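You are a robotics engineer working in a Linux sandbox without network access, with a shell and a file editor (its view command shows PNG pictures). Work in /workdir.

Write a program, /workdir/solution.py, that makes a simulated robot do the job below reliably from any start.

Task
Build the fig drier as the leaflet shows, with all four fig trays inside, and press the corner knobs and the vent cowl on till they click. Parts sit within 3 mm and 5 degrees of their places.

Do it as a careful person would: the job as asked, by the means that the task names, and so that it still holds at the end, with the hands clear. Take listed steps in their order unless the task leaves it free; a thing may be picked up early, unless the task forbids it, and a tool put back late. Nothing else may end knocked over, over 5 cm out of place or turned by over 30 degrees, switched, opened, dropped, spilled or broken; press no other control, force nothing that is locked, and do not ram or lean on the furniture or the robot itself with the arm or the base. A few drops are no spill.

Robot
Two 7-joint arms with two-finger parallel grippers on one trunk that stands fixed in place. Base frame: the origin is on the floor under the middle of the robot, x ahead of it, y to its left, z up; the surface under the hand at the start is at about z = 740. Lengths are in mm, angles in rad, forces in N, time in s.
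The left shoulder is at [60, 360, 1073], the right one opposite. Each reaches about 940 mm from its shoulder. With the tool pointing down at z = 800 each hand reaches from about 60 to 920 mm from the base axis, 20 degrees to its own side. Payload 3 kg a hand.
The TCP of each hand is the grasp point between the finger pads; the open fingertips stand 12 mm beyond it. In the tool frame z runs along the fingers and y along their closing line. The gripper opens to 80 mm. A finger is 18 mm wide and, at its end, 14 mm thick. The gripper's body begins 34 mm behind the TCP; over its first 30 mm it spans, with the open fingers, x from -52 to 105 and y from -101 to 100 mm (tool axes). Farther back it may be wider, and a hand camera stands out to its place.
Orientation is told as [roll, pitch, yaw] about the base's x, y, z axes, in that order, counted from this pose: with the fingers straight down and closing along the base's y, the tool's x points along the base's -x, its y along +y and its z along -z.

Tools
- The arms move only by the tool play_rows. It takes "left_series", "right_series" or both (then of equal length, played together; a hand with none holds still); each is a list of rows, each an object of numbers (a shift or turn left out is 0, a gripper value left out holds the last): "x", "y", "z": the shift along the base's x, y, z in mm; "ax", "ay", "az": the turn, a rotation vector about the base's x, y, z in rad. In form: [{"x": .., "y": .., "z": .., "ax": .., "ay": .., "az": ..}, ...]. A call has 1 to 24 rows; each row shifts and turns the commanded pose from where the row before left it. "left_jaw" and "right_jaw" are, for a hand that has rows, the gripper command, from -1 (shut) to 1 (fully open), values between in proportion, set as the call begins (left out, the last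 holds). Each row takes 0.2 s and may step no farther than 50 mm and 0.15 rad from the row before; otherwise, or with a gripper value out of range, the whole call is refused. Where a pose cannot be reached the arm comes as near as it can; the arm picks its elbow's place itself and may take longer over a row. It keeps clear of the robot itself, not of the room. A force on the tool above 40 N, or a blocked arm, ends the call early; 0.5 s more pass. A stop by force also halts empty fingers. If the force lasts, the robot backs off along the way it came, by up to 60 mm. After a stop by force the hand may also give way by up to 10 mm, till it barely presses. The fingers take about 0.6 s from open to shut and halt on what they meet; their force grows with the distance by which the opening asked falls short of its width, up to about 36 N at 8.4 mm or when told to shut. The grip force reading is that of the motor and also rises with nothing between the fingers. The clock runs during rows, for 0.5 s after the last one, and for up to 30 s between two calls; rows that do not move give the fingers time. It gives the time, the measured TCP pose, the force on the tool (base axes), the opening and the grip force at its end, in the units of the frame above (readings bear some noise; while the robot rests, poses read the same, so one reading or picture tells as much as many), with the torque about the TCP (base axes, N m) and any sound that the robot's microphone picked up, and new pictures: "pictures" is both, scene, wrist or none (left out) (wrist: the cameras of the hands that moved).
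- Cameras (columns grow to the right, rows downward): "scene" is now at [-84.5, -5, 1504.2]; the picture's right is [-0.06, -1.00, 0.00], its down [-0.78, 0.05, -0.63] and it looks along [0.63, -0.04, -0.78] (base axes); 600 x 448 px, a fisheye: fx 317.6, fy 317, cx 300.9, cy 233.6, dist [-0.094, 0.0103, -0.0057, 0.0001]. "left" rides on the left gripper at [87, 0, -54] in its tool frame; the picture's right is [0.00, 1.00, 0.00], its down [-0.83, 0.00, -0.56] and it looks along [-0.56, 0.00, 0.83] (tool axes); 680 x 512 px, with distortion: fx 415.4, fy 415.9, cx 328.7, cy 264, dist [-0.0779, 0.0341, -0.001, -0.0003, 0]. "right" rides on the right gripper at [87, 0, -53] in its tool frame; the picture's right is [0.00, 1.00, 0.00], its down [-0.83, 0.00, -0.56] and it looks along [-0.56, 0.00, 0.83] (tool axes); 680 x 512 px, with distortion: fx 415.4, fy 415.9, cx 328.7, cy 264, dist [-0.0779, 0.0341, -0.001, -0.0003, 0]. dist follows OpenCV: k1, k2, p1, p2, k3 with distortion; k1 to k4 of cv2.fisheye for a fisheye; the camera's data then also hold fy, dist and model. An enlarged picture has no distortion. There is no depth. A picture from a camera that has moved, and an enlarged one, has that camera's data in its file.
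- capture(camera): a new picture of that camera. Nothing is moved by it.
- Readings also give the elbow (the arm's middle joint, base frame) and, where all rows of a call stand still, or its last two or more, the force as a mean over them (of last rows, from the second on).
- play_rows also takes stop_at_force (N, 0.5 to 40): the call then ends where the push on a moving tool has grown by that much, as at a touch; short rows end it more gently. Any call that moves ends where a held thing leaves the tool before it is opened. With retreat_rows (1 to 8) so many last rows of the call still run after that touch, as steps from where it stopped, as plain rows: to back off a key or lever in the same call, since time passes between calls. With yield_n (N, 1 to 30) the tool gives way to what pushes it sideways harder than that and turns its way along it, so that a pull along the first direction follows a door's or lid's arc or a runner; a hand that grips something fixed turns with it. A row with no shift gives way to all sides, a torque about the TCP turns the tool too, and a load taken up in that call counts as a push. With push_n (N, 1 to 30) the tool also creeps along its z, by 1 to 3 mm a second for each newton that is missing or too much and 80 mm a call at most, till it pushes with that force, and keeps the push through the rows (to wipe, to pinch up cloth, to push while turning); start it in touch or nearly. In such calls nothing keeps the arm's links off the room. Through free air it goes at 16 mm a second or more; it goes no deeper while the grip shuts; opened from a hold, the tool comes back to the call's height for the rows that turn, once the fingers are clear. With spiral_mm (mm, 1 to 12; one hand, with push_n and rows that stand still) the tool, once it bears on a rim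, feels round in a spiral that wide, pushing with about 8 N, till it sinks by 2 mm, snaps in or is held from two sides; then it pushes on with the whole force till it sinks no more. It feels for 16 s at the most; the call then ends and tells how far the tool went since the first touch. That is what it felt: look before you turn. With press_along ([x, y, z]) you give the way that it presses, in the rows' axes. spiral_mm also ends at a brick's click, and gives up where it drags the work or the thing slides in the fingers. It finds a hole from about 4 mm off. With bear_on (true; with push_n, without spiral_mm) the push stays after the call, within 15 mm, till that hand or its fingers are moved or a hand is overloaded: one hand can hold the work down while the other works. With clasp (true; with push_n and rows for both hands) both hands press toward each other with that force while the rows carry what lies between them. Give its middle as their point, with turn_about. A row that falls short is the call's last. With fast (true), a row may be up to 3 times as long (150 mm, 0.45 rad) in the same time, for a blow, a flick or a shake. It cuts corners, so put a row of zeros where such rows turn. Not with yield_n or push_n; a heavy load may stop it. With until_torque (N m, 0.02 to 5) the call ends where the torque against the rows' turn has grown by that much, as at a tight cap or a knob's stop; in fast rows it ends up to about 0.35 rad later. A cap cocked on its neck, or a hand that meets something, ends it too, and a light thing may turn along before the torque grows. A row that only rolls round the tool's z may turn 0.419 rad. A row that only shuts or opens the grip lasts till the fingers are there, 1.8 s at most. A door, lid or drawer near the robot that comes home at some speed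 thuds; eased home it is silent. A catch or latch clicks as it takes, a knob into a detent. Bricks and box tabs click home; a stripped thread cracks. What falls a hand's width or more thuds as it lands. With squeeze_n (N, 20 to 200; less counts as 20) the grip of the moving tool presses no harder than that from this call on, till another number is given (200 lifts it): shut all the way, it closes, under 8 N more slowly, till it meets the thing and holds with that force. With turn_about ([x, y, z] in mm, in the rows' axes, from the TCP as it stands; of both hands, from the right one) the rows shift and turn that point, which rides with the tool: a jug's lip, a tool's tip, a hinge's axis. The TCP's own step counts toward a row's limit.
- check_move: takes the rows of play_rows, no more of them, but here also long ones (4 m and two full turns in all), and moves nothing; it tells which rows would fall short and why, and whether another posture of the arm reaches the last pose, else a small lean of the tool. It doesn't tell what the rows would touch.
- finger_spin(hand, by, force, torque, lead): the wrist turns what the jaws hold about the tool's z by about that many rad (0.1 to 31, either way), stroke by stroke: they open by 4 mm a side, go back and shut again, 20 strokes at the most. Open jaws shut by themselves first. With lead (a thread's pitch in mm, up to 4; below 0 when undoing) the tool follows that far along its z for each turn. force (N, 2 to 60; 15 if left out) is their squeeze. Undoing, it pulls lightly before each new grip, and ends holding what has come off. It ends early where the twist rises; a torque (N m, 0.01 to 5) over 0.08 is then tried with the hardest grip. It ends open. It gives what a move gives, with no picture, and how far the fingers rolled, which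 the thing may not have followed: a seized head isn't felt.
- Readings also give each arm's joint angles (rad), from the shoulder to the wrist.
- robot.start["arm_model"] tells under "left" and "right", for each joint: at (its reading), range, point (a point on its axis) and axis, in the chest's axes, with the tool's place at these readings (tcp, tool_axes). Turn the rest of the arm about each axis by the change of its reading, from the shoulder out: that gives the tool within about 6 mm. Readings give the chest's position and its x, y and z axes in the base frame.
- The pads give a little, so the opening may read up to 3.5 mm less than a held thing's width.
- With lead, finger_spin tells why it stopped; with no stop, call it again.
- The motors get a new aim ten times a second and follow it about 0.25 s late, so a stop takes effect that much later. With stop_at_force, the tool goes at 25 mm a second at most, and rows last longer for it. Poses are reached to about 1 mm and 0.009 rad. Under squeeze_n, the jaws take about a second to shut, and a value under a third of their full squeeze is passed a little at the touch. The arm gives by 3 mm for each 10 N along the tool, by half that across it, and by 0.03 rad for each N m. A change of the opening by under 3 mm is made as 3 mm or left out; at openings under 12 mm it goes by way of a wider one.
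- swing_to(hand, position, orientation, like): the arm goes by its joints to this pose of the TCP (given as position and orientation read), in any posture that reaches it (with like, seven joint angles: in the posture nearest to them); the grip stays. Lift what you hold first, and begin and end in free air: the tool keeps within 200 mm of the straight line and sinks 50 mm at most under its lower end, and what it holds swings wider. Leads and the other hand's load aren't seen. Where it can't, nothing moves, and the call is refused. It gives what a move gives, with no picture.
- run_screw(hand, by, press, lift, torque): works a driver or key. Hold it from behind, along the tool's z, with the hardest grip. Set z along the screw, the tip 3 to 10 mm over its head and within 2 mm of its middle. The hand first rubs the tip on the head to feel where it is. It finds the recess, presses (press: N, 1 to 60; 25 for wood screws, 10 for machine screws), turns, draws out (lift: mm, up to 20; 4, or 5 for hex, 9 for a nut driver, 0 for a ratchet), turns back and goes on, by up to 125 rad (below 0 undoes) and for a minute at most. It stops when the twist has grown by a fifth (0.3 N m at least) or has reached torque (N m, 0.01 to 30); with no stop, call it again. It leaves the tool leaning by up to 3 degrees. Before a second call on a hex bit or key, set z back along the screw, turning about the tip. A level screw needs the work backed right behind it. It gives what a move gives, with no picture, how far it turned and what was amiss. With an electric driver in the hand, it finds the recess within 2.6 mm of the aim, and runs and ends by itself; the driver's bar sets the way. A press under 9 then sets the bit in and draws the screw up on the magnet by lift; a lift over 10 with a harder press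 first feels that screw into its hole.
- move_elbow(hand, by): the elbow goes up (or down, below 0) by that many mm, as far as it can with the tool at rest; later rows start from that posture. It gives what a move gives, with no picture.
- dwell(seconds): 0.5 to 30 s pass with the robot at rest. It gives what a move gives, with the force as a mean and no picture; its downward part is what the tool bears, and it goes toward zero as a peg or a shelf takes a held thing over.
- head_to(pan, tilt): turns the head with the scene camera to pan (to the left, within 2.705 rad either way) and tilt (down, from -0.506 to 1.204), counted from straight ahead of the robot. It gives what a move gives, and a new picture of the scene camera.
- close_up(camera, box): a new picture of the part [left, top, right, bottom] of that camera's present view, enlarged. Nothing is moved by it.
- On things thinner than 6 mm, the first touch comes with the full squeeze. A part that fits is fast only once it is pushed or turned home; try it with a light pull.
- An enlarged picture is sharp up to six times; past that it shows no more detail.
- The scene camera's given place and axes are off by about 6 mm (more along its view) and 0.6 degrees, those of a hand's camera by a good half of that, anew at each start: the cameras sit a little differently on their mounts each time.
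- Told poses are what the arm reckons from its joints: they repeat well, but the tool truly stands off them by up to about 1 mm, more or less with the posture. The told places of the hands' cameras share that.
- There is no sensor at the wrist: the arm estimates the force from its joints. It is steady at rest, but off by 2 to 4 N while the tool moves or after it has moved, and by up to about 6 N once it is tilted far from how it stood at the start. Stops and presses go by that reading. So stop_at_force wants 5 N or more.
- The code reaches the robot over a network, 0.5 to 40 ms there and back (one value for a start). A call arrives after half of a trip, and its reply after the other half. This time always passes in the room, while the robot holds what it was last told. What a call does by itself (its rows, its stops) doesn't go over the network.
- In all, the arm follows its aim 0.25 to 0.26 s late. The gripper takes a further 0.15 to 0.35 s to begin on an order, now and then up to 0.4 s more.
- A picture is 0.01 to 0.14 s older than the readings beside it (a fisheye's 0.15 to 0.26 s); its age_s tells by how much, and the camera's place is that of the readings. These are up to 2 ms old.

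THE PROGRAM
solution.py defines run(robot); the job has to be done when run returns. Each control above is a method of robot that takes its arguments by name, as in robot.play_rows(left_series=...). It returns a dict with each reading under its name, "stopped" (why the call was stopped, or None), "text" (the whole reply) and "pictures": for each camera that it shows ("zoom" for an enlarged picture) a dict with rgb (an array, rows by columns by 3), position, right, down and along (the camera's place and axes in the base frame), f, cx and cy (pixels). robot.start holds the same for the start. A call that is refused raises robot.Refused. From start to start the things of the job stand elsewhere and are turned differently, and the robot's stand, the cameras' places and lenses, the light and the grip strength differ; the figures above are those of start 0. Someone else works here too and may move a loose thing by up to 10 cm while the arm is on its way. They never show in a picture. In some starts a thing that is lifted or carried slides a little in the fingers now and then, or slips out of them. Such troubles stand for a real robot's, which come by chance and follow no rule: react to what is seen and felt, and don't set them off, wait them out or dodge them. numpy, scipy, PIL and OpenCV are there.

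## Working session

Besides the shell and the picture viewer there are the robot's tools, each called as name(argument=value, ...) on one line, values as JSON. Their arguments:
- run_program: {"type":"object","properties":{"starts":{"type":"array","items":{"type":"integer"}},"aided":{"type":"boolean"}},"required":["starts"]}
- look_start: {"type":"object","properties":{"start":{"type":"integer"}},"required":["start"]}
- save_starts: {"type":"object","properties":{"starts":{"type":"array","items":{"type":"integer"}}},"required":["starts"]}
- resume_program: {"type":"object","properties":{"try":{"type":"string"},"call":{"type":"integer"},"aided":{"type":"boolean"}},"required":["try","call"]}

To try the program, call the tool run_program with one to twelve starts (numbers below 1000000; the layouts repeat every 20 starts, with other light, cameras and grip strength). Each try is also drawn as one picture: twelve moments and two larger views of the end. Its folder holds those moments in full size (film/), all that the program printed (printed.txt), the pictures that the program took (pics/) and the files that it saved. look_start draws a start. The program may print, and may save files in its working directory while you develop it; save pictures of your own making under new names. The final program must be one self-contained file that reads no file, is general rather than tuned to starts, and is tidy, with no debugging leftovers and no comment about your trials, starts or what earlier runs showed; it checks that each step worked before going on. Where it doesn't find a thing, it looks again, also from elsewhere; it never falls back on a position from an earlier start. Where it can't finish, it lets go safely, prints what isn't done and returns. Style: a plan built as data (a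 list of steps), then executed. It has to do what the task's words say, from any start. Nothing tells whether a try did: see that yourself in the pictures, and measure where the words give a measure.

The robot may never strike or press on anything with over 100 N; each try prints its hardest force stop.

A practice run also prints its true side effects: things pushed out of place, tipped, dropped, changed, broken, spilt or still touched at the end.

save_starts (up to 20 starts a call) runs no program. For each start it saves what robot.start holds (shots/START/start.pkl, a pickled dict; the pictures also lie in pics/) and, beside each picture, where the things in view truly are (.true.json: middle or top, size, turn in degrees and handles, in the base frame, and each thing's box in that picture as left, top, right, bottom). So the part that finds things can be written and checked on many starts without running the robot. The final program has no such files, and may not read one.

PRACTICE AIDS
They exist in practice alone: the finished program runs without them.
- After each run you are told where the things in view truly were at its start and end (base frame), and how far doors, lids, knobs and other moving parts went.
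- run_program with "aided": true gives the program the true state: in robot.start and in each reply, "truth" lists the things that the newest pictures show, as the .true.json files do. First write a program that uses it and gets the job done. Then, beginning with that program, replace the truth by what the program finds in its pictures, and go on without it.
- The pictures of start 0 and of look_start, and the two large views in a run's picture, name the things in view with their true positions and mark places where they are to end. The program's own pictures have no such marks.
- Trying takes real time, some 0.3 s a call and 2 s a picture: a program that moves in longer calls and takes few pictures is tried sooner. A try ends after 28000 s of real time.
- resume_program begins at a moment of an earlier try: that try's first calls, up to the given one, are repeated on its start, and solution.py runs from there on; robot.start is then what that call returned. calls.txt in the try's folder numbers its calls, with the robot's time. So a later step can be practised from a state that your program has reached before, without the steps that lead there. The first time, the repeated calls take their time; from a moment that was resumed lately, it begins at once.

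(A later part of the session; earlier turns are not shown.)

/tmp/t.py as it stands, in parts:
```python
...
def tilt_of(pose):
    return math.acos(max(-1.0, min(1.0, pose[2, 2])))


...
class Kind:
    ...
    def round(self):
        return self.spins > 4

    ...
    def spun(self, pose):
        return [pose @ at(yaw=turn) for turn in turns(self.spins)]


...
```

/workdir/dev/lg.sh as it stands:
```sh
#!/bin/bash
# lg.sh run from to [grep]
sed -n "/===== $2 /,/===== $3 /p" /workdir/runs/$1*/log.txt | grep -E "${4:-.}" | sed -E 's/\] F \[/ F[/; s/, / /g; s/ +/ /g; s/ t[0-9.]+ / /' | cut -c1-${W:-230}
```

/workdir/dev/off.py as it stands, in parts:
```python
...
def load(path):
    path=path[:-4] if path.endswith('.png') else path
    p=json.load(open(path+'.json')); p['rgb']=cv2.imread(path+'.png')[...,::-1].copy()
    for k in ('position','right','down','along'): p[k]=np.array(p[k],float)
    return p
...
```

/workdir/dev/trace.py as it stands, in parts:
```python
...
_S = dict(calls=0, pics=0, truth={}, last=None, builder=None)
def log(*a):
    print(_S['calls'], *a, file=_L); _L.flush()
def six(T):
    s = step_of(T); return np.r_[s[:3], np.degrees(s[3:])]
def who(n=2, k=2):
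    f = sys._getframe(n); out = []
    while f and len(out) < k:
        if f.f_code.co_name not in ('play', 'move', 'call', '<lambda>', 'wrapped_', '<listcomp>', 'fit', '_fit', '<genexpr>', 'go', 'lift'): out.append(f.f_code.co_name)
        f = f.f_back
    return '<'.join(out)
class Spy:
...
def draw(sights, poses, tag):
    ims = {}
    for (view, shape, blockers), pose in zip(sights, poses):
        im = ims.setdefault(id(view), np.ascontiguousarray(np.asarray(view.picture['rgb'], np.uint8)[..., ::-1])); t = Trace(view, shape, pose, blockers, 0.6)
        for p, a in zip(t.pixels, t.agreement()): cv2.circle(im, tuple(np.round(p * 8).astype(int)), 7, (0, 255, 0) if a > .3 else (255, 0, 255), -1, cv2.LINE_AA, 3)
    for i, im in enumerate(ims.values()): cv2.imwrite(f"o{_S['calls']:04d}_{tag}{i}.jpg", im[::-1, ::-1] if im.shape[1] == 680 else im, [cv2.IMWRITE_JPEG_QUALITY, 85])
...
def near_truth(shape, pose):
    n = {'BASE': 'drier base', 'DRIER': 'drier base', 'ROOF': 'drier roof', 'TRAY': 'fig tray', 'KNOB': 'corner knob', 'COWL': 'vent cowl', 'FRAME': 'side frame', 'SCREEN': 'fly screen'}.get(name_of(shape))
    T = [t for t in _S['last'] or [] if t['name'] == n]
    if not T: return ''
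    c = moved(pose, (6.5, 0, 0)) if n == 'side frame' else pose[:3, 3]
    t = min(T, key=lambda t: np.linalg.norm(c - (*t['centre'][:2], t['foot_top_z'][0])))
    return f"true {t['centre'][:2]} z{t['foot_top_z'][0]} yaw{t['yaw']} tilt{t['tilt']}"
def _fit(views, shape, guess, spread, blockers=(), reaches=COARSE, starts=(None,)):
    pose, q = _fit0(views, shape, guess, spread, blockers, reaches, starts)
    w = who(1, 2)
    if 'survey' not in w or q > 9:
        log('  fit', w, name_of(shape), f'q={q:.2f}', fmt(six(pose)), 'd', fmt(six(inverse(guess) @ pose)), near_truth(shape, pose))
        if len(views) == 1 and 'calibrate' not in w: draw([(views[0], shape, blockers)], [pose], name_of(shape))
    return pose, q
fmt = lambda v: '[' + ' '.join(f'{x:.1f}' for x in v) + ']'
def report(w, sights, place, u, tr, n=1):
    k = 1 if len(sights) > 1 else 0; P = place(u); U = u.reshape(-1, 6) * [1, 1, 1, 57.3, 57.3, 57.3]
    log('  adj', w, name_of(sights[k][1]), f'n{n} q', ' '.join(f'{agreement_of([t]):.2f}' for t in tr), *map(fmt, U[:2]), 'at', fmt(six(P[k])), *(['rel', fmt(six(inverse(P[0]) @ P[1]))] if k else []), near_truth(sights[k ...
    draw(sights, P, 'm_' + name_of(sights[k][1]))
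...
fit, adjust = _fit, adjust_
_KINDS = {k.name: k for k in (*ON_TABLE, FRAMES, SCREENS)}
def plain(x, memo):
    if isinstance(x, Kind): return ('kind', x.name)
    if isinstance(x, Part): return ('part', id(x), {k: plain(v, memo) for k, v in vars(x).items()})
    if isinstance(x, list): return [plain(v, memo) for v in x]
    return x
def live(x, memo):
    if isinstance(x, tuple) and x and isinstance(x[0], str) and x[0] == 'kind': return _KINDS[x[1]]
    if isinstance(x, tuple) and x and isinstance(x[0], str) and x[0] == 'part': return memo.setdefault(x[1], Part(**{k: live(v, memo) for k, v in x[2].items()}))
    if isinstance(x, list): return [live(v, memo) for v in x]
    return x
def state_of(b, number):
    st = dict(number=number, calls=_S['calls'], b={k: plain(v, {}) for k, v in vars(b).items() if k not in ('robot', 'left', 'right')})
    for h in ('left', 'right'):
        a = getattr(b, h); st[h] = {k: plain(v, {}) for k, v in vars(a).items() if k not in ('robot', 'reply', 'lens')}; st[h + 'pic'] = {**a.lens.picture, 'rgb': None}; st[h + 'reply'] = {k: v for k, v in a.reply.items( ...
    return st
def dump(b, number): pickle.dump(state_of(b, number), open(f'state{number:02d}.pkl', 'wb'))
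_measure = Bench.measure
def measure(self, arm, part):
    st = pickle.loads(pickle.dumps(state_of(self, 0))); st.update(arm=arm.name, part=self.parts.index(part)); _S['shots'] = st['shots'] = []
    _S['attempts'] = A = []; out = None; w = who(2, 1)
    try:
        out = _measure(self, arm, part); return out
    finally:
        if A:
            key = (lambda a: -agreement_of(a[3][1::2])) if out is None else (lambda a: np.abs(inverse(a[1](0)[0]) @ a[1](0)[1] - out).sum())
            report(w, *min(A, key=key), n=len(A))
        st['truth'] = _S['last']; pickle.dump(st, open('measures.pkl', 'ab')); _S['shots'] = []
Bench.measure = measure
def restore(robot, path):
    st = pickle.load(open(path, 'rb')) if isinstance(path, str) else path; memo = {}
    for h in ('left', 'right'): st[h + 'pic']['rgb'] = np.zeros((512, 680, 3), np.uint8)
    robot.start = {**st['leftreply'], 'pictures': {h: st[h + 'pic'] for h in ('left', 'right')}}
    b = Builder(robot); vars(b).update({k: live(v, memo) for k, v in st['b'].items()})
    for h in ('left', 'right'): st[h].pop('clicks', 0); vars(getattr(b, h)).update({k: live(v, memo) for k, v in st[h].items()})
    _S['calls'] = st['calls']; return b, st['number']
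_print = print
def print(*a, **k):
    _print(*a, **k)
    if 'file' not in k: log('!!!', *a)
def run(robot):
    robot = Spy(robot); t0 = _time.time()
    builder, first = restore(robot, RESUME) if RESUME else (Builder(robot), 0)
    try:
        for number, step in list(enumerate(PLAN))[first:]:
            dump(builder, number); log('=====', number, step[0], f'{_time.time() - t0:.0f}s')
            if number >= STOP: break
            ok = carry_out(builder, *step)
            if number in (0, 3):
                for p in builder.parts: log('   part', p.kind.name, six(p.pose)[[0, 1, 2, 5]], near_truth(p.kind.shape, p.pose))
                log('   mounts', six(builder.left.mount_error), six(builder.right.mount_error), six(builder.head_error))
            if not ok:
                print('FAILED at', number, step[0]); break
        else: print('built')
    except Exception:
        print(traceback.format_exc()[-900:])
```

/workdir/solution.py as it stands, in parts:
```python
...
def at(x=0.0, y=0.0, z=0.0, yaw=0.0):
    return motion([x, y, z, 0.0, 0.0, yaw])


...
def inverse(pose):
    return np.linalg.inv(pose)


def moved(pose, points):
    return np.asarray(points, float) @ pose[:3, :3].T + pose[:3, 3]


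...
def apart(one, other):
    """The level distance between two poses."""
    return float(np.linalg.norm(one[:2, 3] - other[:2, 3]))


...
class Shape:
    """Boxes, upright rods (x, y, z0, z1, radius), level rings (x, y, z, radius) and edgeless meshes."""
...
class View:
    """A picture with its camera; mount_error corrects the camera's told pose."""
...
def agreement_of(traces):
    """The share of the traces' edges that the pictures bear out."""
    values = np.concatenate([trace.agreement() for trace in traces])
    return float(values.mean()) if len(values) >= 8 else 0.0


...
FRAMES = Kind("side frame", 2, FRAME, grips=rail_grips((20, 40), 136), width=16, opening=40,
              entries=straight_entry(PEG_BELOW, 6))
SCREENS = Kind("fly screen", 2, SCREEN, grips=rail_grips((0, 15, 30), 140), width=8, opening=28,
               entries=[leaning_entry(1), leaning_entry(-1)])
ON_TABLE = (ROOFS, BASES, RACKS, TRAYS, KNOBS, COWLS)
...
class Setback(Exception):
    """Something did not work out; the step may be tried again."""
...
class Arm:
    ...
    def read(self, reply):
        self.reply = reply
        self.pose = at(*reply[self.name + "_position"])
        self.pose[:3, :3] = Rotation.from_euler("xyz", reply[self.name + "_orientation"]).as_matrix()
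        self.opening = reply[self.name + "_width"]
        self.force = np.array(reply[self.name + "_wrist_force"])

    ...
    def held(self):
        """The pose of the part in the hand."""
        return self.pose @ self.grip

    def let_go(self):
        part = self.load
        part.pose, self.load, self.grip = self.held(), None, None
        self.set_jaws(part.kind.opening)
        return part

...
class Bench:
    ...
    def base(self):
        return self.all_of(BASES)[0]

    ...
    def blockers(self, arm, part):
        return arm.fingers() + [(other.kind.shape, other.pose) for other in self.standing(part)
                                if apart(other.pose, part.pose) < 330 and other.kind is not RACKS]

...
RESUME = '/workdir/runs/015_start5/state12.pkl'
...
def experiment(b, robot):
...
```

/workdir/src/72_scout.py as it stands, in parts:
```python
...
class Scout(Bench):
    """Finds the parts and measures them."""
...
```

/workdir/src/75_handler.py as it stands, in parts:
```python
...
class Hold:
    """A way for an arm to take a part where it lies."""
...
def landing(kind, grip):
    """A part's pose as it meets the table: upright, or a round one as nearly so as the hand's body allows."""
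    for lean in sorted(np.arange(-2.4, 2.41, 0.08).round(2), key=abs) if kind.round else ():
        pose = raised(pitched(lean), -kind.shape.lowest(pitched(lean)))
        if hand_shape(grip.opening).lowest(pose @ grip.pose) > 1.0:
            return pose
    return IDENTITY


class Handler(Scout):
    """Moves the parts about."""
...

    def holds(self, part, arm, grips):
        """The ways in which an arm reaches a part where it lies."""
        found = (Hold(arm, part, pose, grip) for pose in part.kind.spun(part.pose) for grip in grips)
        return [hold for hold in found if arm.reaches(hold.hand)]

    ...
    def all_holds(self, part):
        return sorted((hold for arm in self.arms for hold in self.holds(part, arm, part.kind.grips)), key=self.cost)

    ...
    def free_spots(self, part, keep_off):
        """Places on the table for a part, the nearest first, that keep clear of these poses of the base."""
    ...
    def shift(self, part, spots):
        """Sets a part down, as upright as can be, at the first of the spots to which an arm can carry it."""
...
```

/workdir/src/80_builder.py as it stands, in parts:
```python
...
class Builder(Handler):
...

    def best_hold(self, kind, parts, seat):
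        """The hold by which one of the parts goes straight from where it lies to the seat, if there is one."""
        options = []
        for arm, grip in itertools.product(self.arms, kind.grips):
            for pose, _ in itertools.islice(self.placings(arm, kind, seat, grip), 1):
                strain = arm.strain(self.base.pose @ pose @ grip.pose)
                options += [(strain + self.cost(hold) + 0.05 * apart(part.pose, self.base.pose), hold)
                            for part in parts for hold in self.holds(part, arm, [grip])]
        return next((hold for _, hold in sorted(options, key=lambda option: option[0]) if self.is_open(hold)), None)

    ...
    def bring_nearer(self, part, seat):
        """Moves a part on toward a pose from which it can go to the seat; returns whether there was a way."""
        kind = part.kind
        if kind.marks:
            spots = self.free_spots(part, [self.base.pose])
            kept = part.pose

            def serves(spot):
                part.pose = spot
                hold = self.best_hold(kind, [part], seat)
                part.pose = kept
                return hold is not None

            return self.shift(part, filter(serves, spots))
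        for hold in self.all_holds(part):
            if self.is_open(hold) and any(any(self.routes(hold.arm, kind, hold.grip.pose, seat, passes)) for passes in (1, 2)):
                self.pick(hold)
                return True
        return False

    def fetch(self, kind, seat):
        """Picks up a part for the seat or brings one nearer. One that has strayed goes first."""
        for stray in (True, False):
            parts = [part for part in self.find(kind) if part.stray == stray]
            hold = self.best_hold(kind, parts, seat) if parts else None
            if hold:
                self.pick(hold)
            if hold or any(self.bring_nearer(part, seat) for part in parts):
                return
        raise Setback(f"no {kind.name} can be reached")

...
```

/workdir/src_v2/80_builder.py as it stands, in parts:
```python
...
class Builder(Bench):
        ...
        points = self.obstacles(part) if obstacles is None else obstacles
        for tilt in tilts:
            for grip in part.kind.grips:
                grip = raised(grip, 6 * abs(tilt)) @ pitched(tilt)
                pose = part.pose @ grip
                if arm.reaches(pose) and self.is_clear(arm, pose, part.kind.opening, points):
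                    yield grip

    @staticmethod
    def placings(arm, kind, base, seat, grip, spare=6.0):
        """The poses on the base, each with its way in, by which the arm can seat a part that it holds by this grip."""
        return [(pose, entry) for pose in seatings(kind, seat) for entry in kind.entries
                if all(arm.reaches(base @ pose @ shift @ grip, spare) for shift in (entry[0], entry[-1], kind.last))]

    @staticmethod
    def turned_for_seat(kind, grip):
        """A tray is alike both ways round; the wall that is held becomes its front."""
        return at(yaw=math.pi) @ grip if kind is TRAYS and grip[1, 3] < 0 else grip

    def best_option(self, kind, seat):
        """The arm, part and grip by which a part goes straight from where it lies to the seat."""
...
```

```bash
cd /workdir && python3 - <<'EOF'
def sub(path, old, new, count=1):
    s = open(path).read()
    assert old in s, (path, old[:60])
    open(path, 'w').write(s.replace(old, new, count))
h, b = 'src/75_handler.py', 'src/80_builder.py'
sub(h, "np.arange(-2.4, 2.41, 0.08).round(2)", "0.08 * np.arange(-40, 41)")
sub(h, '''    def holds(self, part, arm, grips):
        """The ways in which an arm reaches a part where it lies."""
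        found = (Hold(arm, part, pose, grip) for pose in part.kind.spun(part.pose) for grip in grips)
''', '''    @staticmethod
    def holds(arm, part, place, grips):
        """The ways in which an arm reaches a part that lies in this place."""
        found = (Hold(arm, part, pose, grip) for pose in part.kind.spun(place) for grip in grips)
''')
sub(h, "self.holds(part, arm, part.kind.grips)), key=self.cost)", "self.holds(arm, part, part.pose, part.kind.grips)),\n                      key=self.cost)")
sub(b, '''    def best_hold(self, kind, parts, seat):
        """The hold by which one of the parts goes straight from where it lies to the seat, if there is one."""
''', '''    def best_hold(self, kind, places, seat):
        """The hold, if any, by which one of some parts goes straight from its place to the seat."""
''')
sub(b, '''0.05 * apart(part.pose, self.base.pose), hold)
                            for part in parts for hold in self.holds(part, arm, [grip])]''', '''0.05 * apart(place, self.base.pose), hold)
                            for part, place in places.items() for hold in self.holds(arm, part, place, [grip])]''')
s = open(b).read()
i, j = s.index("            spots = self.free_spots(part, [self.base.pose])\n"), s.index("        for hold in self.all_holds(part):")
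s = s[:i] + """            return self.shift(part, (spot for spot in self.free_spots(part, [self.base.pose])
                                     if self.best_hold(kind, {part: spot}, seat)))
""" + s[j:]
s = s.replace("hold = self.best_hold(kind, parts, seat) if parts else None", "hold = parts and self.best_hold(kind, {part: part.pose for part in parts}, seat)")
open(b, 'w').write(s)

t = open('dev/trace.py').read()
i, j = t.index("_KINDS = "), t.index("_print = print")
t = t[:i] + '''_KINDS = {k.name: k for k in (*ON_TABLE, FRAMES, SCREENS)}
_GRIPS = {id(g): (k.name, i) for k in _KINDS.values() for i, g in enumerate(k.grips)}
import io
class Pk(pickle.Pickler):
    def persistent_id(s, x):
        if isinstance(x, Kind): return ('kind', x.name)
        if isinstance(x, Grip): return ('grip', *_GRIPS[id(x)])
        if isinstance(x, Spy): return ('robot',)
        if isinstance(x, View): return ('view', {**x.picture, 'rgb': None})
        if isinstance(x, dict) and 'pictures' in x: return ('reply', {k: v for k, v in x.items() if k != 'pictures'})
        if isinstance(x, type) and x.__name__ in ('Part', 'Arm', 'Builder'): return ('cls', x.__name__)
class Un(pickle.Unpickler):
    def persistent_load(s, p):
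        if p[0] == 'kind': return _KINDS[p[1]]
        if p[0] == 'grip': return _KINDS[p[1]].grips[p[2]]
        if p[0] == 'robot': return s.robot
        if p[0] == 'view': return View({**p[1], 'rgb': np.zeros((512, 680, 3), np.uint8)})
        return p[1] if p[0] == 'reply' else globals()[p[1]]
def frozen(x):
    f = io.BytesIO(); Pk(f).dump(x); return f.getvalue()
def thawed(data, robot=None):
    u = Un(io.BytesIO(data)); u.robot = robot; return u.load()
def dump(b, number, name=None): open(name or f'state{number:02d}.pkl', 'wb').write(frozen((b, number, _S['calls'])))
_measure = Scout.measure
def measure(self, arm, part):
    st = dict(state=frozen((self, arm, part)), calls=_S['calls']); _S['shots'] = st['shots'] = []
    _S['attempts'] = A = []; out = None; w = who(2, 1)
    try:
        out = _measure(self, arm, part); return out
    finally:
        if A:
            key = (lambda a: -agreement_of(a[3][1::2])) if out is None else (lambda a: np.abs(inverse(a[1](0)[0]) @ a[1](0)[1] - out).sum())
            report(w, *min(A, key=key), n=len(A))
        st['truth'] = _S['last']; pickle.dump(st, open('measures.pkl', 'ab')); _S['shots'] = []
Scout.measure = measure
def pack(views): return [dict(pic={**v.picture, 'rgb': cv2.imencode('.png', np.asarray(v.picture['rgb'], np.uint8))[1]}, err=inverse(v.told) @ v.pose, hands=[(s.boxes, p) for s, p in v.hands]) for v in views]
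def unpack(L): return [View({**d['pic'], 'rgb': cv2.imdecode(d['pic']['rgb'], 1)}, d['err'], [(Shape(meshes=s), p) for s, p in d['hands']]) for d in L]
_around, _inspect, _recover = Scout.views_around, Scout.inspect, Scout.recover
def views_around(self, point, radius):
    c = _S['calls']; views = _S['views'] = _around(self, point, radius); f = sys._getframe(1)
    pickle.dump(dict(state=frozen((self, f.f_locals['part'])), views=pack(views), point=point, guesses=f.f_locals.get('guesses'), truth=_S['last']), open(f"{'hunt' if radius > 250 else 'insp'}{_S['calls']:04d}.pkl", 'wb'))
    log('  views', f.f_code.co_name, len(views), 'from call', c, fmt(point)); return views
def inspect(self, part, guesses):
    _S['fits'] = F = []; t = _time.time(); ok = _inspect(self, part, guesses); _S['fits'] = None
    F.sort(key=lambda r: -r[1]); k = part.kind
    log('!!! inspect', k.name, ok, 'q', fmt([100 * r[1] for r in F[:4]]), 'mid', fmt(moved(F[0][0], k.middle)), 'tilt %.0f' % np.degrees(tilt_of(part.pose if ok else F[0][0])), near_truth(k.shape, at(*moved(F[0][0], k.middle))), f'{_time.time() - t:.0f}s')
    draw([(v, k.shape, self.blockers(part, F[0][0])) for v in _S['views']], [F[0][0]] * 9, 'insp')
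    return ok
def recover(self, part):
    dump(self, _S['step'], f"lost{_S['calls']:04d}.pkl"); _recover(self, part); dump(self, _S['step'], f"found{_S['calls']:04d}.pkl")
Scout.views_around, Scout.inspect, Scout.recover = views_around, inspect, recover
_close, _play = Handler.close_on, Arm.play
def close_on(self, arm, part, grip):
    log('  grip', arm.name, part.kind.name, _GRIPS[id(grip)][1], 'pinch' * grip.pinch, 'tilt %.2f' % tilt_of(part.pose @ grip.pose))
    first = not part.stray; _close(self, arm, part, grip)
    if DROPS and first and _S['rng'].random() < DROPS.get(part.kind.name.split()[1], 0) and _S.setdefault('drops', 0) < DROPS['most']:
        _S['drop'] = int(_S['rng'].integers(*DROPS['rows']))
def play(self, rows, **options):
    n = _S.get('drop')
    if n is None or not self.load: _S['drop'] = n if self.mate.load else None; return _play(self, rows, **options)
    if n >= len(rows) or options: _S['drop'] = max(0, n - len(rows)); return _play(self, rows, **options)
    _S['drop'] = None; _S['drops'] += 1
    if n: _play(self, rows[:n])
    log('!!! harness opens the jaws', self.load.kind.name, fmt(self.held()[:3, 3]))
    self.read(self.robot.play_rows(**{self.name + '_series': rows[n:n + 2], self.name + '_jaw': (self.grip.width + 12) / 40 - 1}))
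    self.read(self.robot.dwell(seconds=1.0)); self.load.lost = True
    raise Setback(f"the {self.let_go().kind.name} was dropped by the harness")
Handler.close_on, Arm.play = close_on, play
def restore(robot, path):
    b, number, _S['calls'] = thawed(open(path, 'rb').read(), robot); return b, number
''' + t[j:]
t = t.replace("    w = who(1, 2)\n    if 'survey' not in w or q > 9:", "    w = who(1, 2)\n    if _S.get('fits') is not None: _S['fits'].append((pose, q))\n    elif 'enter' not in w and 'locate' not in w:")
t = t.replace("    builder, first = restore", "    _S['rng'] = np.random.default_rng(int(np.asarray(robot.start['pictures']['left']['rgb']).sum() if 'left' in robot.start.get('pictures', {}) else 0) + SEED)\n    builder, first = restore")
t = t.replace("            dump(builder, number); log(", "            _S['step'] = number; dump(builder, number); log(")
t = t.replace("_print = print", '''_locate = Scout.locate
def locate(self, arm, holder):
    old = holder.pose; _S['fits'] = F = []
    try: _locate(self, arm, holder)
    finally: _S['fits'] = None; log('  locate', holder.kind.name, fmt([100 * r[1] for r in F]), fmt(six(holder.pose)), 'd', fmt(six(inverse(old) @ holder.pose)))
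Scout.locate = locate
_print = print''')
open('dev/trace.py', 'w').write(t)
EOF
cat > dev/mk.sh <<'EOF'
#!/bin/bash
# usage: [DROPS="dict(frame=.5,screen=.5,tray=.2,roof=.3,knob=.3,cowl=.5,most=4,rows=(2,30))"] [SEED=n] mk.sh [stop step] [state file]   |  mk.sh final
cd /workdir
if [ "$1" = final ]; then cat src/*.py > solution.py; else
( cat src/*.py dev/trace.py; echo "STOP, DROPS, SEED = ${1:-99}, ${DROPS:-None}, ${SEED:-0}"; if [ -n "$2" ]; then echo "RESUME = '/workdir/$2'"; else echo "RESUME = None"; fi ) > solution.py; fi
python3 -m py_compile solution.py && rm -rf __pycache__
EOF
cat > dev/mx.sh <<'EOF'
#!/bin/bash
# mx.sh experiment.py state.pkl : traced build whose run() calls experiment(b, robot)
cd /workdir
( cat src/*.py dev/trace.py; echo "DROPS = None; RESUME = '/workdir/$2'"; cat <<'PY'
def truth_of(robot, name):
    return [{k: t[k] for k in ('centre', 'foot_top_z', 'yaw', 'tilt')} for t in _S['last'] or [] if t['name'] == name]
def run(robot):
    first = robot.start; robot = Spy(robot)
    b, _S['step'] = restore(robot, RESUME)
    for arm in b.arms: arm.read(first)
    try: experiment(b, robot)
    except Exception: print(traceback.format_exc()[-900:])
PY
cat $1 ) > solution.py
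python3 -m py_compile solution.py && rm -rf __pycache__
EOF
cat > dev/names.py <<'EOF'
# crude undefined / unused name check
import ast,builtins,glob,re,sys
src=''.join(open(f).read() for f in sorted(glob.glob('/workdir/src/*.py')))
t=ast.parse(src); st=set();ld=set();at=set();defs=set()
for n in ast.walk(t):
    if isinstance(n,ast.Name): (ld if isinstance(n.ctx,ast.Load) else st).add(n.id)
    elif isinstance(n,(ast.FunctionDef,ast.ClassDef)): st.add(n.name); defs.add(n.name)
    elif isinstance(n,ast.arg): st.add(n.arg)
    elif isinstance(n,ast.alias): st.add((n.asname or n.name))
    elif isinstance(n,ast.ExceptHandler): st.add(n.name)
    elif isinstance(n,ast.Attribute): (at if isinstance(n.ctx,ast.Load) else defs).add(n.attr)
print('undefined',ld-st-set(dir(builtins))); print('unused',st-ld-at-{'run','__init__','_',None})
own={n.attr for n in ast.walk(t) if isinstance(n,ast.Attribute) and isinstance(n.value,ast.Name) and n.value.id in('self','arm','part','kind','hold','grip','giver','taker','view','shape')}
print('unknown attrs',own-defs-st); print('long',[i+1 for i,l in enumerate(src.split('\n')) if len(l)>125], 'lines',src.count('\n'))
EOF
python3 dev/names.py; dev/mk.sh
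```

```text
undefined set()
unused set()
unknown attrs set()
long [1176, 1645] lines 1968
```

run_program(starts=[2,8], aided=true)

```text
start 2: the program ran to its end; ended at 183 s after 112 calls; force stops 0; side effects: none; picture: runs/017_start2/film.png
truly, at the start (base frame, mm): drier base middle [748.0, -75.0, 749.0], turned 2.0 degrees; side frame middle [835.0, -236.0, 835.0], turned 90.0 degrees; side frame middle [835.0, -384.0, 835.0], turned -90.0 degrees; fly screen middle [835.0, -280.0, 815.0], turned 0.0 degrees; fly screen middle [835.0, -330.0, 815.0], turned 0.0 degrees; fig tray middle [606.0, 149.0, 749.0], turned 96.0 degrees; fig tray middle [649.0, 458.0, 749.0], turned 0.0 degrees; fig tray middle [834.0, 125.0, 749.0], turned -86.0 degrees; fig tray middle [824.0, 348.0, 749.0], turned 23.0 degrees; drier roof middle [641.0, -288.0, 752.0], turned -89.0 degrees; corner knob middle [564.0, -513.0, 750.0], turned -105.0 degrees; corner knob middle [523.0, -193.0, 750.0], turned -57.0 degrees; corner knob middle [799.0, -498.0, 750.0], turned 96.0 degrees; corner knob middle [556.0, -430.0, 750.0], turned 45.0 degrees; vent cowl middle [800.0, -574.0, 758.0], turned -63.0 degrees
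truly, at the end (base frame, mm): drier base middle [707.0, -75.0, 749.0], turned 2.0 degrees; side frame middle [835.0, -236.0, 835.0], turned 90.0 degrees; side frame middle [784.0, -72.0, 831.0], turned 2.0 degrees; fly screen middle [835.0, -280.0, 815.0], turned 0.0 degrees; fly screen middle [835.0, -330.0, 815.0], turned 0.0 degrees; fig tray middle [606.0, 149.0, 749.0], turned 96.0 degrees; fig tray middle [649.0, 458.0, 749.0], turned 0.0 degrees; fig tray middle [834.0, 125.0, 749.0], turned -86.0 degrees; fig tray middle [824.0, 348.0, 749.0], turned 23.0 degrees; drier roof middle [641.0, -288.0, 752.0], turned -89.0 degrees; corner knob middle [564.0, -513.0, 750.0], turned -105.0 degrees; corner knob middle [799.0, -498.0, 750.0], turned 96.0 degrees; corner knob middle [556.0, -430.0, 750.0], turned 45.0 degrees; vent cowl middle [800.0, -574.0, 758.0], turned -63.0 degrees
peg side frame 2 into the base: the side frame is not where it was
peg side frame 2 into the base: the side frame is not where it was
peg side frame 2 into the base: no side frame can be reached
peg side frame 2 into the base: no side frame can be reached
peg side frame 2 into the base: no side frame can be reached
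peg side frame 2 into the base: no side frame can be reached
FAILED at 6 peg side frame 2 into the base

start 8: the program ran to its end; ended at 704 s after 511 calls; force stops 1, the hardest at 40 N; side effects: none; picture: runs/017_start8/film.png
truly, at the start (base frame, mm): drier base middle [802.0, -10.0, 749.0], turned -91.0 degrees; side frame middle [835.0, -186.0, 835.0], turned 90.0 degrees; side frame middle [835.0, -334.0, 835.0], turned -90.0 degrees; fly screen middle [835.0, -230.0, 815.0], turned 0.0 degrees; fly screen middle [835.0, -280.0, 815.0], turned 0.0 degrees; fig tray middle [660.0, 209.0, 749.0], turned 170.0 degrees; fig tray middle [614.0, 375.0, 749.0], turned -177.0 degrees; fig tray middle [877.0, 202.0, 749.0], turned 91.0 degrees; fig tray middle [808.0, 387.0, 749.0], turned -99.0 degrees; drier roof middle [649.0, -253.0, 752.0], turned -88.0 degrees; corner knob middle [715.0, -576.0, 750.0], turned -77.0 degrees; corner knob middle [524.0, -379.0, 750.0], turned -53.0 degrees; corner knob middle [564.0, -429.0, 750.0], turned 75.0 degrees; corner knob middle [831.0, -438.0, 750.0], turned 118.0 degrees; vent cowl middle [669.0, -413.0, 758.0], turned 162.0 degrees
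truly, at the end (base frame, mm): drier base middle [634.0, -3.0, 749.0], turned -101.0 degrees; side frame middle [649.0, 73.0, 831.0], turned 79.0 degrees; side frame middle [620.0, -79.0, 831.0], turned -101.0 degrees; fly screen middle [569.0, 10.0, 828.0], turned 79.0 degrees; fly screen middle [701.0, -16.0, 828.0], turned 79.0 degrees; fig tray middle [637.0, -3.0, 879.0], turned -101.0 degrees; fig tray middle [638.0, -3.0, 783.0], turned 79.0 degrees; fig tray middle [637.0, -3.0, 815.0], turned 79.0 degrees; fig tray middle [637.0, -3.0, 847.0], turned -101.0 degrees; drier roof middle [635.0, -3.0, 912.0], turned -101.0 degrees; corner knob middle [584.0, 92.0, 918.0], turned -17.0 degrees; corner knob middle [717.0, 66.0, 918.0], turned 114.0 degrees; corner knob middle [552.0, -72.0, 918.0], turned 163.0 degrees; vent cowl middle [635.0, -3.0, 932.0], turned -165.0 degrees
draw the base within reach: the right arm was stopped in row 6 (right hand): the force on the tool passed its limit at 40 N (the readings are from after the stop); the commanded pose is now the measured one
peg side frame 1 into the base: the side frame is not where it was
peg side frame 1 into the base: the side frame is not where it was
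built
```

```bash
cd /workdir && dev/lg.sh 017_start2 5 7 'locate|fit|!!!|grip|views' ; echo; dev/lg.sh 017_start8 4 6 | head -70 | cut -c1-200
```

```text
54 locate rack [40.9 49.2 41.5 41.6 26.1 30.9 34.5] [835.5 -304.8 739.2 0.1 -0.0 90.0] d [1.0 2.4 -0.5 0.0 -0.1 0.0]
56 grip right side frame 0 tilt 0.00
57 fit sight<close_on FRAME q=0.45 [834.2 -388.1 761.7 -0.2 0.1 87.2] d [-2.7 1.3 0.6 -0.1 0.2 -2.9] true [835.0 -384.0] z748.0 yaw-90.0 tilt0
80 locate rack [56.4 41.5 34.9 44.2 33.5 30.4 32.2] [834.1 -304.8 740.3 0.0 0.1 90.1] d [-0.0 1.4 1.0 0.1 0.1 0.0]
82 grip right side frame 1 tilt 0.00
83 fit sight<close_on FRAME q=0.31 [834.2 -222.2 762.2 0.3 0.2 -89.5] d [-2.1 0.2 -0.0 0.1 0.3 0.5] true [835.0 -236.0] z748.0 yaw90.0 tilt0
84 !!! peg side frame 2 into the base: the side frame is not where it was
87 locate rack [60.3 60.5 45.2 35.5 36.6 37.4 26.3] [834.1 -305.0 740.3 0.1 0.2 90.1] d [-0.2 0.0 0.0 0.1 0.1 -0.0]
89 grip right side frame 1 tilt 0.00
90 fit sight<close_on FRAME q=0.36 [834.3 -222.2 763.1 0.1 0.5 -89.3] d [-2.2 0.2 1.0 -0.1 0.5 0.6] true [835.0 -236.0] z748.0 yaw90.0 tilt0
91 !!! peg side frame 2 into the base: the side frame is not where it was
92 set_jaws<views_around r 2 [0. 0. 0.] -> [814.0 -224.5 978.5] [-0.002 0.007 0.002 F[-2.6 -1.0 -0.2] w 79.8 
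98 views recover 3 from call 91 [834.3 -230.8 789.7]
104 views inspect 3 from call 98 [840.1 -232.3 836.0]
104 !!! inspect side frame False q [31.4 30.7 29.1 29.0] mid [842.1 -235.0 833.6] tilt 91 true [835.0 -236.0] z748.0 yaw90.0 tilt0 8s
110 views inspect 3 from call 104 [861.8 -235.8 836.0]
110 !!! inspect side frame True q [52.1 32.0 30.7 30.3] mid [834.8 -236.0 842.1] tilt 180 true [835.0 -236.0] z748.0 yaw90.0 tilt0 8s
112 !!! peg side frame 2 into the base: no side frame can be reached
112 !!! peg side frame 2 into the base: no side frame can be reached
112 !!! peg side frame 2 into the base: no side frame can be reached
112 !!! peg side frame 2 into the base: no side frame can be reached
112 !!! FAILED at 6 peg side frame 2 into the base

40 ===== 4 draw the base within reach 75s
41 cross<travel r 22 [415.2 610.4 -77. ] -> [745.3 -10.3 973.9] [0.004 0.005 0.006 F[-0.5 -1.5 0.7] w 80.0 
42 fit candidates<visit BASE q=0.95 [802.8 -8.7 740.2 0.0 0.0 89.0] d [-0.2 0.2 0.0 0.0 -0.0 -0.5] true [802.0 -10.0] z740.0 yaw-91.0 tilt0
43 cross<travel r 10 [ 21.4 -15.5 -158.3] -> [766.5 -25.6 815.7] [-0.004 0.002 0.44 F[-1.7 -0.4 -0.2] w 80.0 
44 fit sight<draw_base BASE q=0.90 [802.2 -8.9 740.8 -0.0 -0.1 89.0] d [-0.2 0.6 0.6 -0.1 -0.1 0.0] true [802.0 -10.0] z740.0 yaw-91.0 tilt0
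45 draw_base<site_base r 1 [ -0.5 -0.4 -36.6] -> [765.5 -25.7 778.4] [0.003 0.0 0.44 F[0.7 -0.3 -1.8] w 80.0 
46 feel<draw_base r 7 [ 0. 0. -14.] -> [765.9 -25.9 770.9] [0.003 -0.002 0.438 F[-0.2 0.7 0.6] w 80.0 STOP touch row 6 
47 draw_base<site_base r 3 [ 0. 0. -6.] -> [766.0 -25.8 770.7] [0.0 -0.002 0.438 F[-5.6 -2.1 11.4] w 80.0 
48 draw_base<site_base r 16 [-156.1 0.1 0. ] -> [611.7 -25.3 770.0] [-0.009 -0.016 0.445 F[4.5 2.8 6.6] w 80.0 
49 draw_base<site_base r 4 [ 0. 0. 40.] -> [609.3 -26.2 804.5] [0.006 -0.007 0.441 F[-1.4 0.0 -0.9] w 80.0 
50 cross<travel r 11 [-23.2 17.5 167.6] -> [585.5 -8.4 972.3] [-0.003 0.004 0.002 F[-1.0 -1.2 0.5] w 80.0 
51 fit candidates<visit BASE q=0.95 [739.1 -22.5 740.2 -0.1 0.0 79.1] d [-0.1 0.7 0.0 -0.0 0.0 -0.7] true [739.0 -23.0] z740.0 yaw-101.0 tilt0
52 cross<travel r 11 [ 140.2 -20.8 -156.7] -> [726.4 -29.3 816.1] [0.0 -0.002 0.459 F[-1.1 0.0 -0.6] w 80.0 
53 fit sight<draw_base BASE q=0.99 [739.0 -22.8 740.5 0.0 -0.0 79.2] d [-0.3 0.0 0.3 -0.0 -0.0 0.0] true [739.0 -23.0] z740.0 yaw-101.0 tilt0
54 draw_base<site_base r 1 [ -0.8 -0.2 -37.2] -> [725.2 -29.7 778.9] [0.0 0.0 0.459 F[-1.3 -1.4 0.2] w 80.0 
55 feel<draw_base r 7 [ 0. 0. -14.] -> [725.5 -29.4 770.8] [0.0 -0.002 0.459 F[0.0 -0.3 0.2] w 80.0 STOP touch row 7 
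56 draw_base<site_base r 3 [ 0. 0. -6.] -> [725.6 -29.4 770.8] [0.0 -0.002 0.459 F[-5.3 -3.5 11.4] w 80.0 
57 draw_base<site_base r 11 [-106.2 20.3 0. ] -> [692.1 -23.2 770.7] [0.0 -0.005 0.457 F[1.1 0.1 -0.7] w 80.0 STOP stopped in row 6 (right hand): the force on the tool passed its limit at 40 N (the re
57 !!! draw the base within reach: the right arm was stopped in row 6 (right hand): the force on the tool passed its limit at 40 N (the readings are from after the stop); the commanded pose is now the
58 cross<travel r 13 [-13.1 0.4 201.4] -> [678.7 -22.4 972.3] [-0.002 0.002 0.0 F[-1.2 -0.7 -0.9] w 80.0 
59 fit candidates<visit BASE q=0.95 [737.6 -22.3 740.3 -0.0 0.0 79.2] d [-0.1 -0.1 0.1 0.0 0.0 -0.8] true [737.0 -23.0] z740.0 yaw-101.0 tilt0
60 cross<travel r 10 [ 45.5 -6.6 -156.6] -> [723.8 -29.1 816.5] [0.005 -0.004 0.461 F[-0.5 -1.6 0.1] w 80.0 
61 fit sight<draw_base BASE q=0.96 [737.0 -22.3 740.7 0.0 -0.1 79.2] d [-0.1 0.5 0.5 -0.0 -0.1 0.1] true [737.0 -23.0] z740.0 yaw-101.0 tilt0
62 draw_base<site_base r 1 [ -0.2 0.1 -37.4] -> [724.5 -29.1 779.2] [-0.004 -0.002 0.469 F[0.0 -0.9 1.3] w 80.0 
63 feel<draw_base r 7 [ 0. 0. -14.] -> [723.8 -28.7 770.7] [-0.002 -0.002 0.469 F[-0.3 0.0 -0.9] w 80.0 STOP touch row 7 
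64 draw_base<site_base r 3 [ 0. 0. -6.] -> [723.9 -28.6 770.6] [0.0 -0.002 0.472 F[-5.2 -2.9 10.1] w 80.0 
65 draw_base<site_base r 11 [-104.2 20. 0. ] -> [623.1 -8.9 770.8] [0.0 -0.009 0.466 F[6.5 -0.8 9.7] w 79.7 
66 draw_base<site_base r 4 [ 0. 0. 40.] -> [619.0 -8.9 804.0] [-0.003 -0.002 0.469 F[0.2 0.0 -0.4] w 80.0 
67 cross<travel r 11 [-46.1 6.6 168.1] -> [573.2 -2.2 973.5] [0.002 -0.002 -0.007 F[0.1 -1.2 -1.5] w 80.0 
68 fit candidates<visit BASE q=0.92 [635.1 -2.6 739.9 -0.0 -0.0 79.2] d [0.0 -0.5 -0.2 -0.0 -0.0 -0.8] true [634.0 -3.0] z740.0 yaw-101.0 tilt0
68 ===== 5 peg side frame 1 into the base 112s
69 cross<withdraw l 14 [ 143.3 -372.2 160.8] -> [474.4 248.2 1211.0] [0.004 -0.447 -1.005 F[-0.3 0.5 1.7] w 80.0 
70 cross<travel r 12 [ 184.9 -253.1 166.7] -> [757.6 -255.6 1139.8] [0.002 0.0 -0.005 F[0.0 0.2 -1.2] w 80.0 
71 locate rack [51.0 51.0 34.1 42.2 27.2 37.6 28.4] [835.5 -254.3 740.2 0.1 0.1 90.2] d [1.4 2.1 1.1 0.1 -0.0 0.4]
72 set_jaws<pick r 2 [0. 0. 0.] -> [758.1 -255.5 1140.1] [0.002 -0.002 -0.005 F[-0.3 1.3 -0.5] w 37.8 
73 cross<travel r 9 [ 57.6 81.6 -206.8] -> [816.0 -172.9 935.8] [0.003 0.002 0.004 F[-0.3 -1.9 1.6] w 37.8 
73 grip right side frame 1 tilt 0.00
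74 fit sight<close_on FRAME q=0.32 [835.5 -171.8 762.7 0.0 -0.2 -88.8] d [-2.0 0.2 0.5 0.2 -0.1 1.0] true [835.0 -186.0] z748.0 yaw90.0 tilt0
75 close_on<close_on r 3 [ 0.1 -0.1 45. ] -> [816.1 -173.7 978.2] [0.003 0.006 0.004 F[1.7 -1.0 -1.9] w 37.8 
75 !!! peg side frame 1 into the base: the side frame is not where it was
76 set_jaws<pick r 2 [0. 0. 0.] -> [816.1 -173.3 978.3] [-0.003 0.006 0.002 F[0.9 -1.9 -0.8] w 79.7 
77 cross<travel r 8 [-59.9 -81.2 163. ] -> [755.5 -253.9 1142.1] [0.004 0.0 0.004 F[-1.3 -0.6 -0.4] w 79.7 
78 locate rack [51.5 40.2 42.0 34.4 32.5 24.4 28.2] [836.1 -254.0 739.5 0.1 0.1 90.1] d [0.3 -0.5 -0.8 0.0 -0.0 -0.0]
79 set_jaws<pick r 2 [0. 0. 0.] -> [755.6 -254.2 1141.8] [0.002 0.0 0.004 F[-0.8 -0.5 -0.9] w 37.7 
80 cross<travel r 9 [ 60.8 80.5 -209.2] -> [816.8 -173.4 932.1] [0.002 0.002 0.004 F[-0.6 -1.4 -1.8] w 37.7 
80 grip right side frame 1 tilt 0.00
81 fit sight<close_on FRAME q=0.31 [835.5 -171.3 759.6 -0.0 0.5 -88.7] d [-2.2 -0.4 -2.0 -0.2 0.3 1.2] true [835.0 -186.0] z748.0 yaw90.0 tilt0
82 close_on<close_on r 3 [ 0.1 -0.1 45. ] -> [816.4 -173.8 977.1] [0.004 0.0 0.004 F[-0.5 -2.3 0.0] w 37.7 
82 !!! peg side frame 1 into the base: the side frame is not where it was
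83 set_jaws<views_around r 2 [0. 0. 0.] -> [816.6 -173.6 977.6] [0.004 0.0 0.004 F[-1.5 -1.5 -0.9] w 80.0 
84 cross<travel r 9 [ -55. -110.5 85.4] -> [760.7 -284.3 1062.5] [-0.005 -0.199 0.953 F[-0.5 -1.0 -1.5] w 80.0 
86 cross<travel r 9 [-52.6 104.3 0.5] -> [708.0 -179.6 1063.7] [0.0 -0.201 -0.002 F[-0.1 -1.1 2.0] w 80.0 
88 cross<travel r 9 [ 53.8 103.7 -0.7] -> [762.4 -76.6 1062.9] [0.004 -0.199 -0.951 F[-1.7 -0.2 -1.2] w 80.0 
89 views recover 3 from call 82 [836.2 -180.1 790.1]
90 cross<travel r 16 [ 9. -211. 43.6] -> [770.7 -288.0 1106.2] [-0.007 -0.199 0.956 F[-0.2 -0.3 -0.4] w 80.0 
92 cross<travel r 9 [-52.8 104.6 0.3] -> [718.4 -183.9 1106.0] [0.005 -0.199 -0.007 F[-0.9 -0.4 -2.1] w 80.0 
94 cross<travel r 9 [ 53.1 104.5 0.5] -> [771.6 -79.4 1107.0] [0.002 -0.199 -0.946 F[-0.3 0.5 0.1] w 80.0 
95 views inspect 3 from call 89 [845.9 -183.5 833.6]
95 !!! inspect side frame True q [74.4 32.9 32.6 32.3] mid [835.9 -185.7 835.5] tilt 0 true [835.0 -186.0] z748.0 yaw90.0 tilt0 8s
96 cross<withdraw l 14 [-144.4 371.8 -161. ] -> [329.6 620.8 1049.9] [-0.003 -0.007 0.004 F[0.0 -0.6 1.1] w 80.0 
97 cross<withdraw r 21 [-441.6 -540.6 -57. ] -> [330.4 -621.1 1050.1] [0.002 -0.005 -0.004 F[-0.2 -0.2 -0.6] w 80.0 
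98 set_jaws<pick r 2 [0. 0. 0.] -> [330.5 -620.9 1050.2] [0.0 -0.003 -0.005 F[-0.4 -0.3 -1.1] w 37.6 
99 cross<withdraw l 14 [ 144.4 -372.3 161.5] -> [473.7 248.7 1212.0] [0.0 -0.448 -1.004 F[-0.1 -1.0 1.3] w 80.0 
100 cross<travel r 20 [ 485.3 441.7 -116.7] -> [817.4 -180.2 933.1] [0.0 0.0 0.002 F[-0.4 -0.6 -0.8] w 37.6 
100 grip right side frame 1 tilt 0.00
101 fit sight<close_on FRAME q=0.79 [835.8 -179.2 762.6 0.1 -0.0 -90.0] d [0.0 -0.2 0.0 0.0 0.1 -0.1] true [835.0 -186.0] z748.0 yaw90.0 tilt0
102 settle<close_on r 1 [ -1.9 0.8 -18.6] -> [815.4 -179.5 914.7] [0.0 -0.002 0.002 F[-1.2 -1.5 -1.1] w 37.6 
103 feel<close_on r 5 [ 0. 0. -16.] -> [815.3 -179.3 898.8] [0.0 -0.002 0.002 F[-0.2 -0.5 -1.5] w 37.6 
104 set_jaws<close_on r 2 [0. 0. 0.] -> [815.4 -179.3 898.9] [0.0 -0.002 0.002 F[-0.1 -0.4 -1.3] w 15.9 
105 pick<fetch r 3 [ 0. 0. 30.] -> [814.8 -179.2 928.6] [0.0 0.0 0.002 F[-0.8 -0.1 -2.9] w 15.9 
```

```bash
cd /workdir && ls && wc -l src/*.py
```

```text
dev
pics
runs
shots
solution.py
src
src_v1
src_v2
start0
   103 src/10_geometry.py
   162 src/20_shapes.py
   174 src/30_vision.py
   209 src/40_finding.py
   162 src/50_kinds.py
   181 src/60_arm.py
   113 src/70_bench.py
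   270 src/72_scout.py
   190 src/75_handler.py
   361 src/80_builder.py
    43 src/90_plan.py
  1968 total
```

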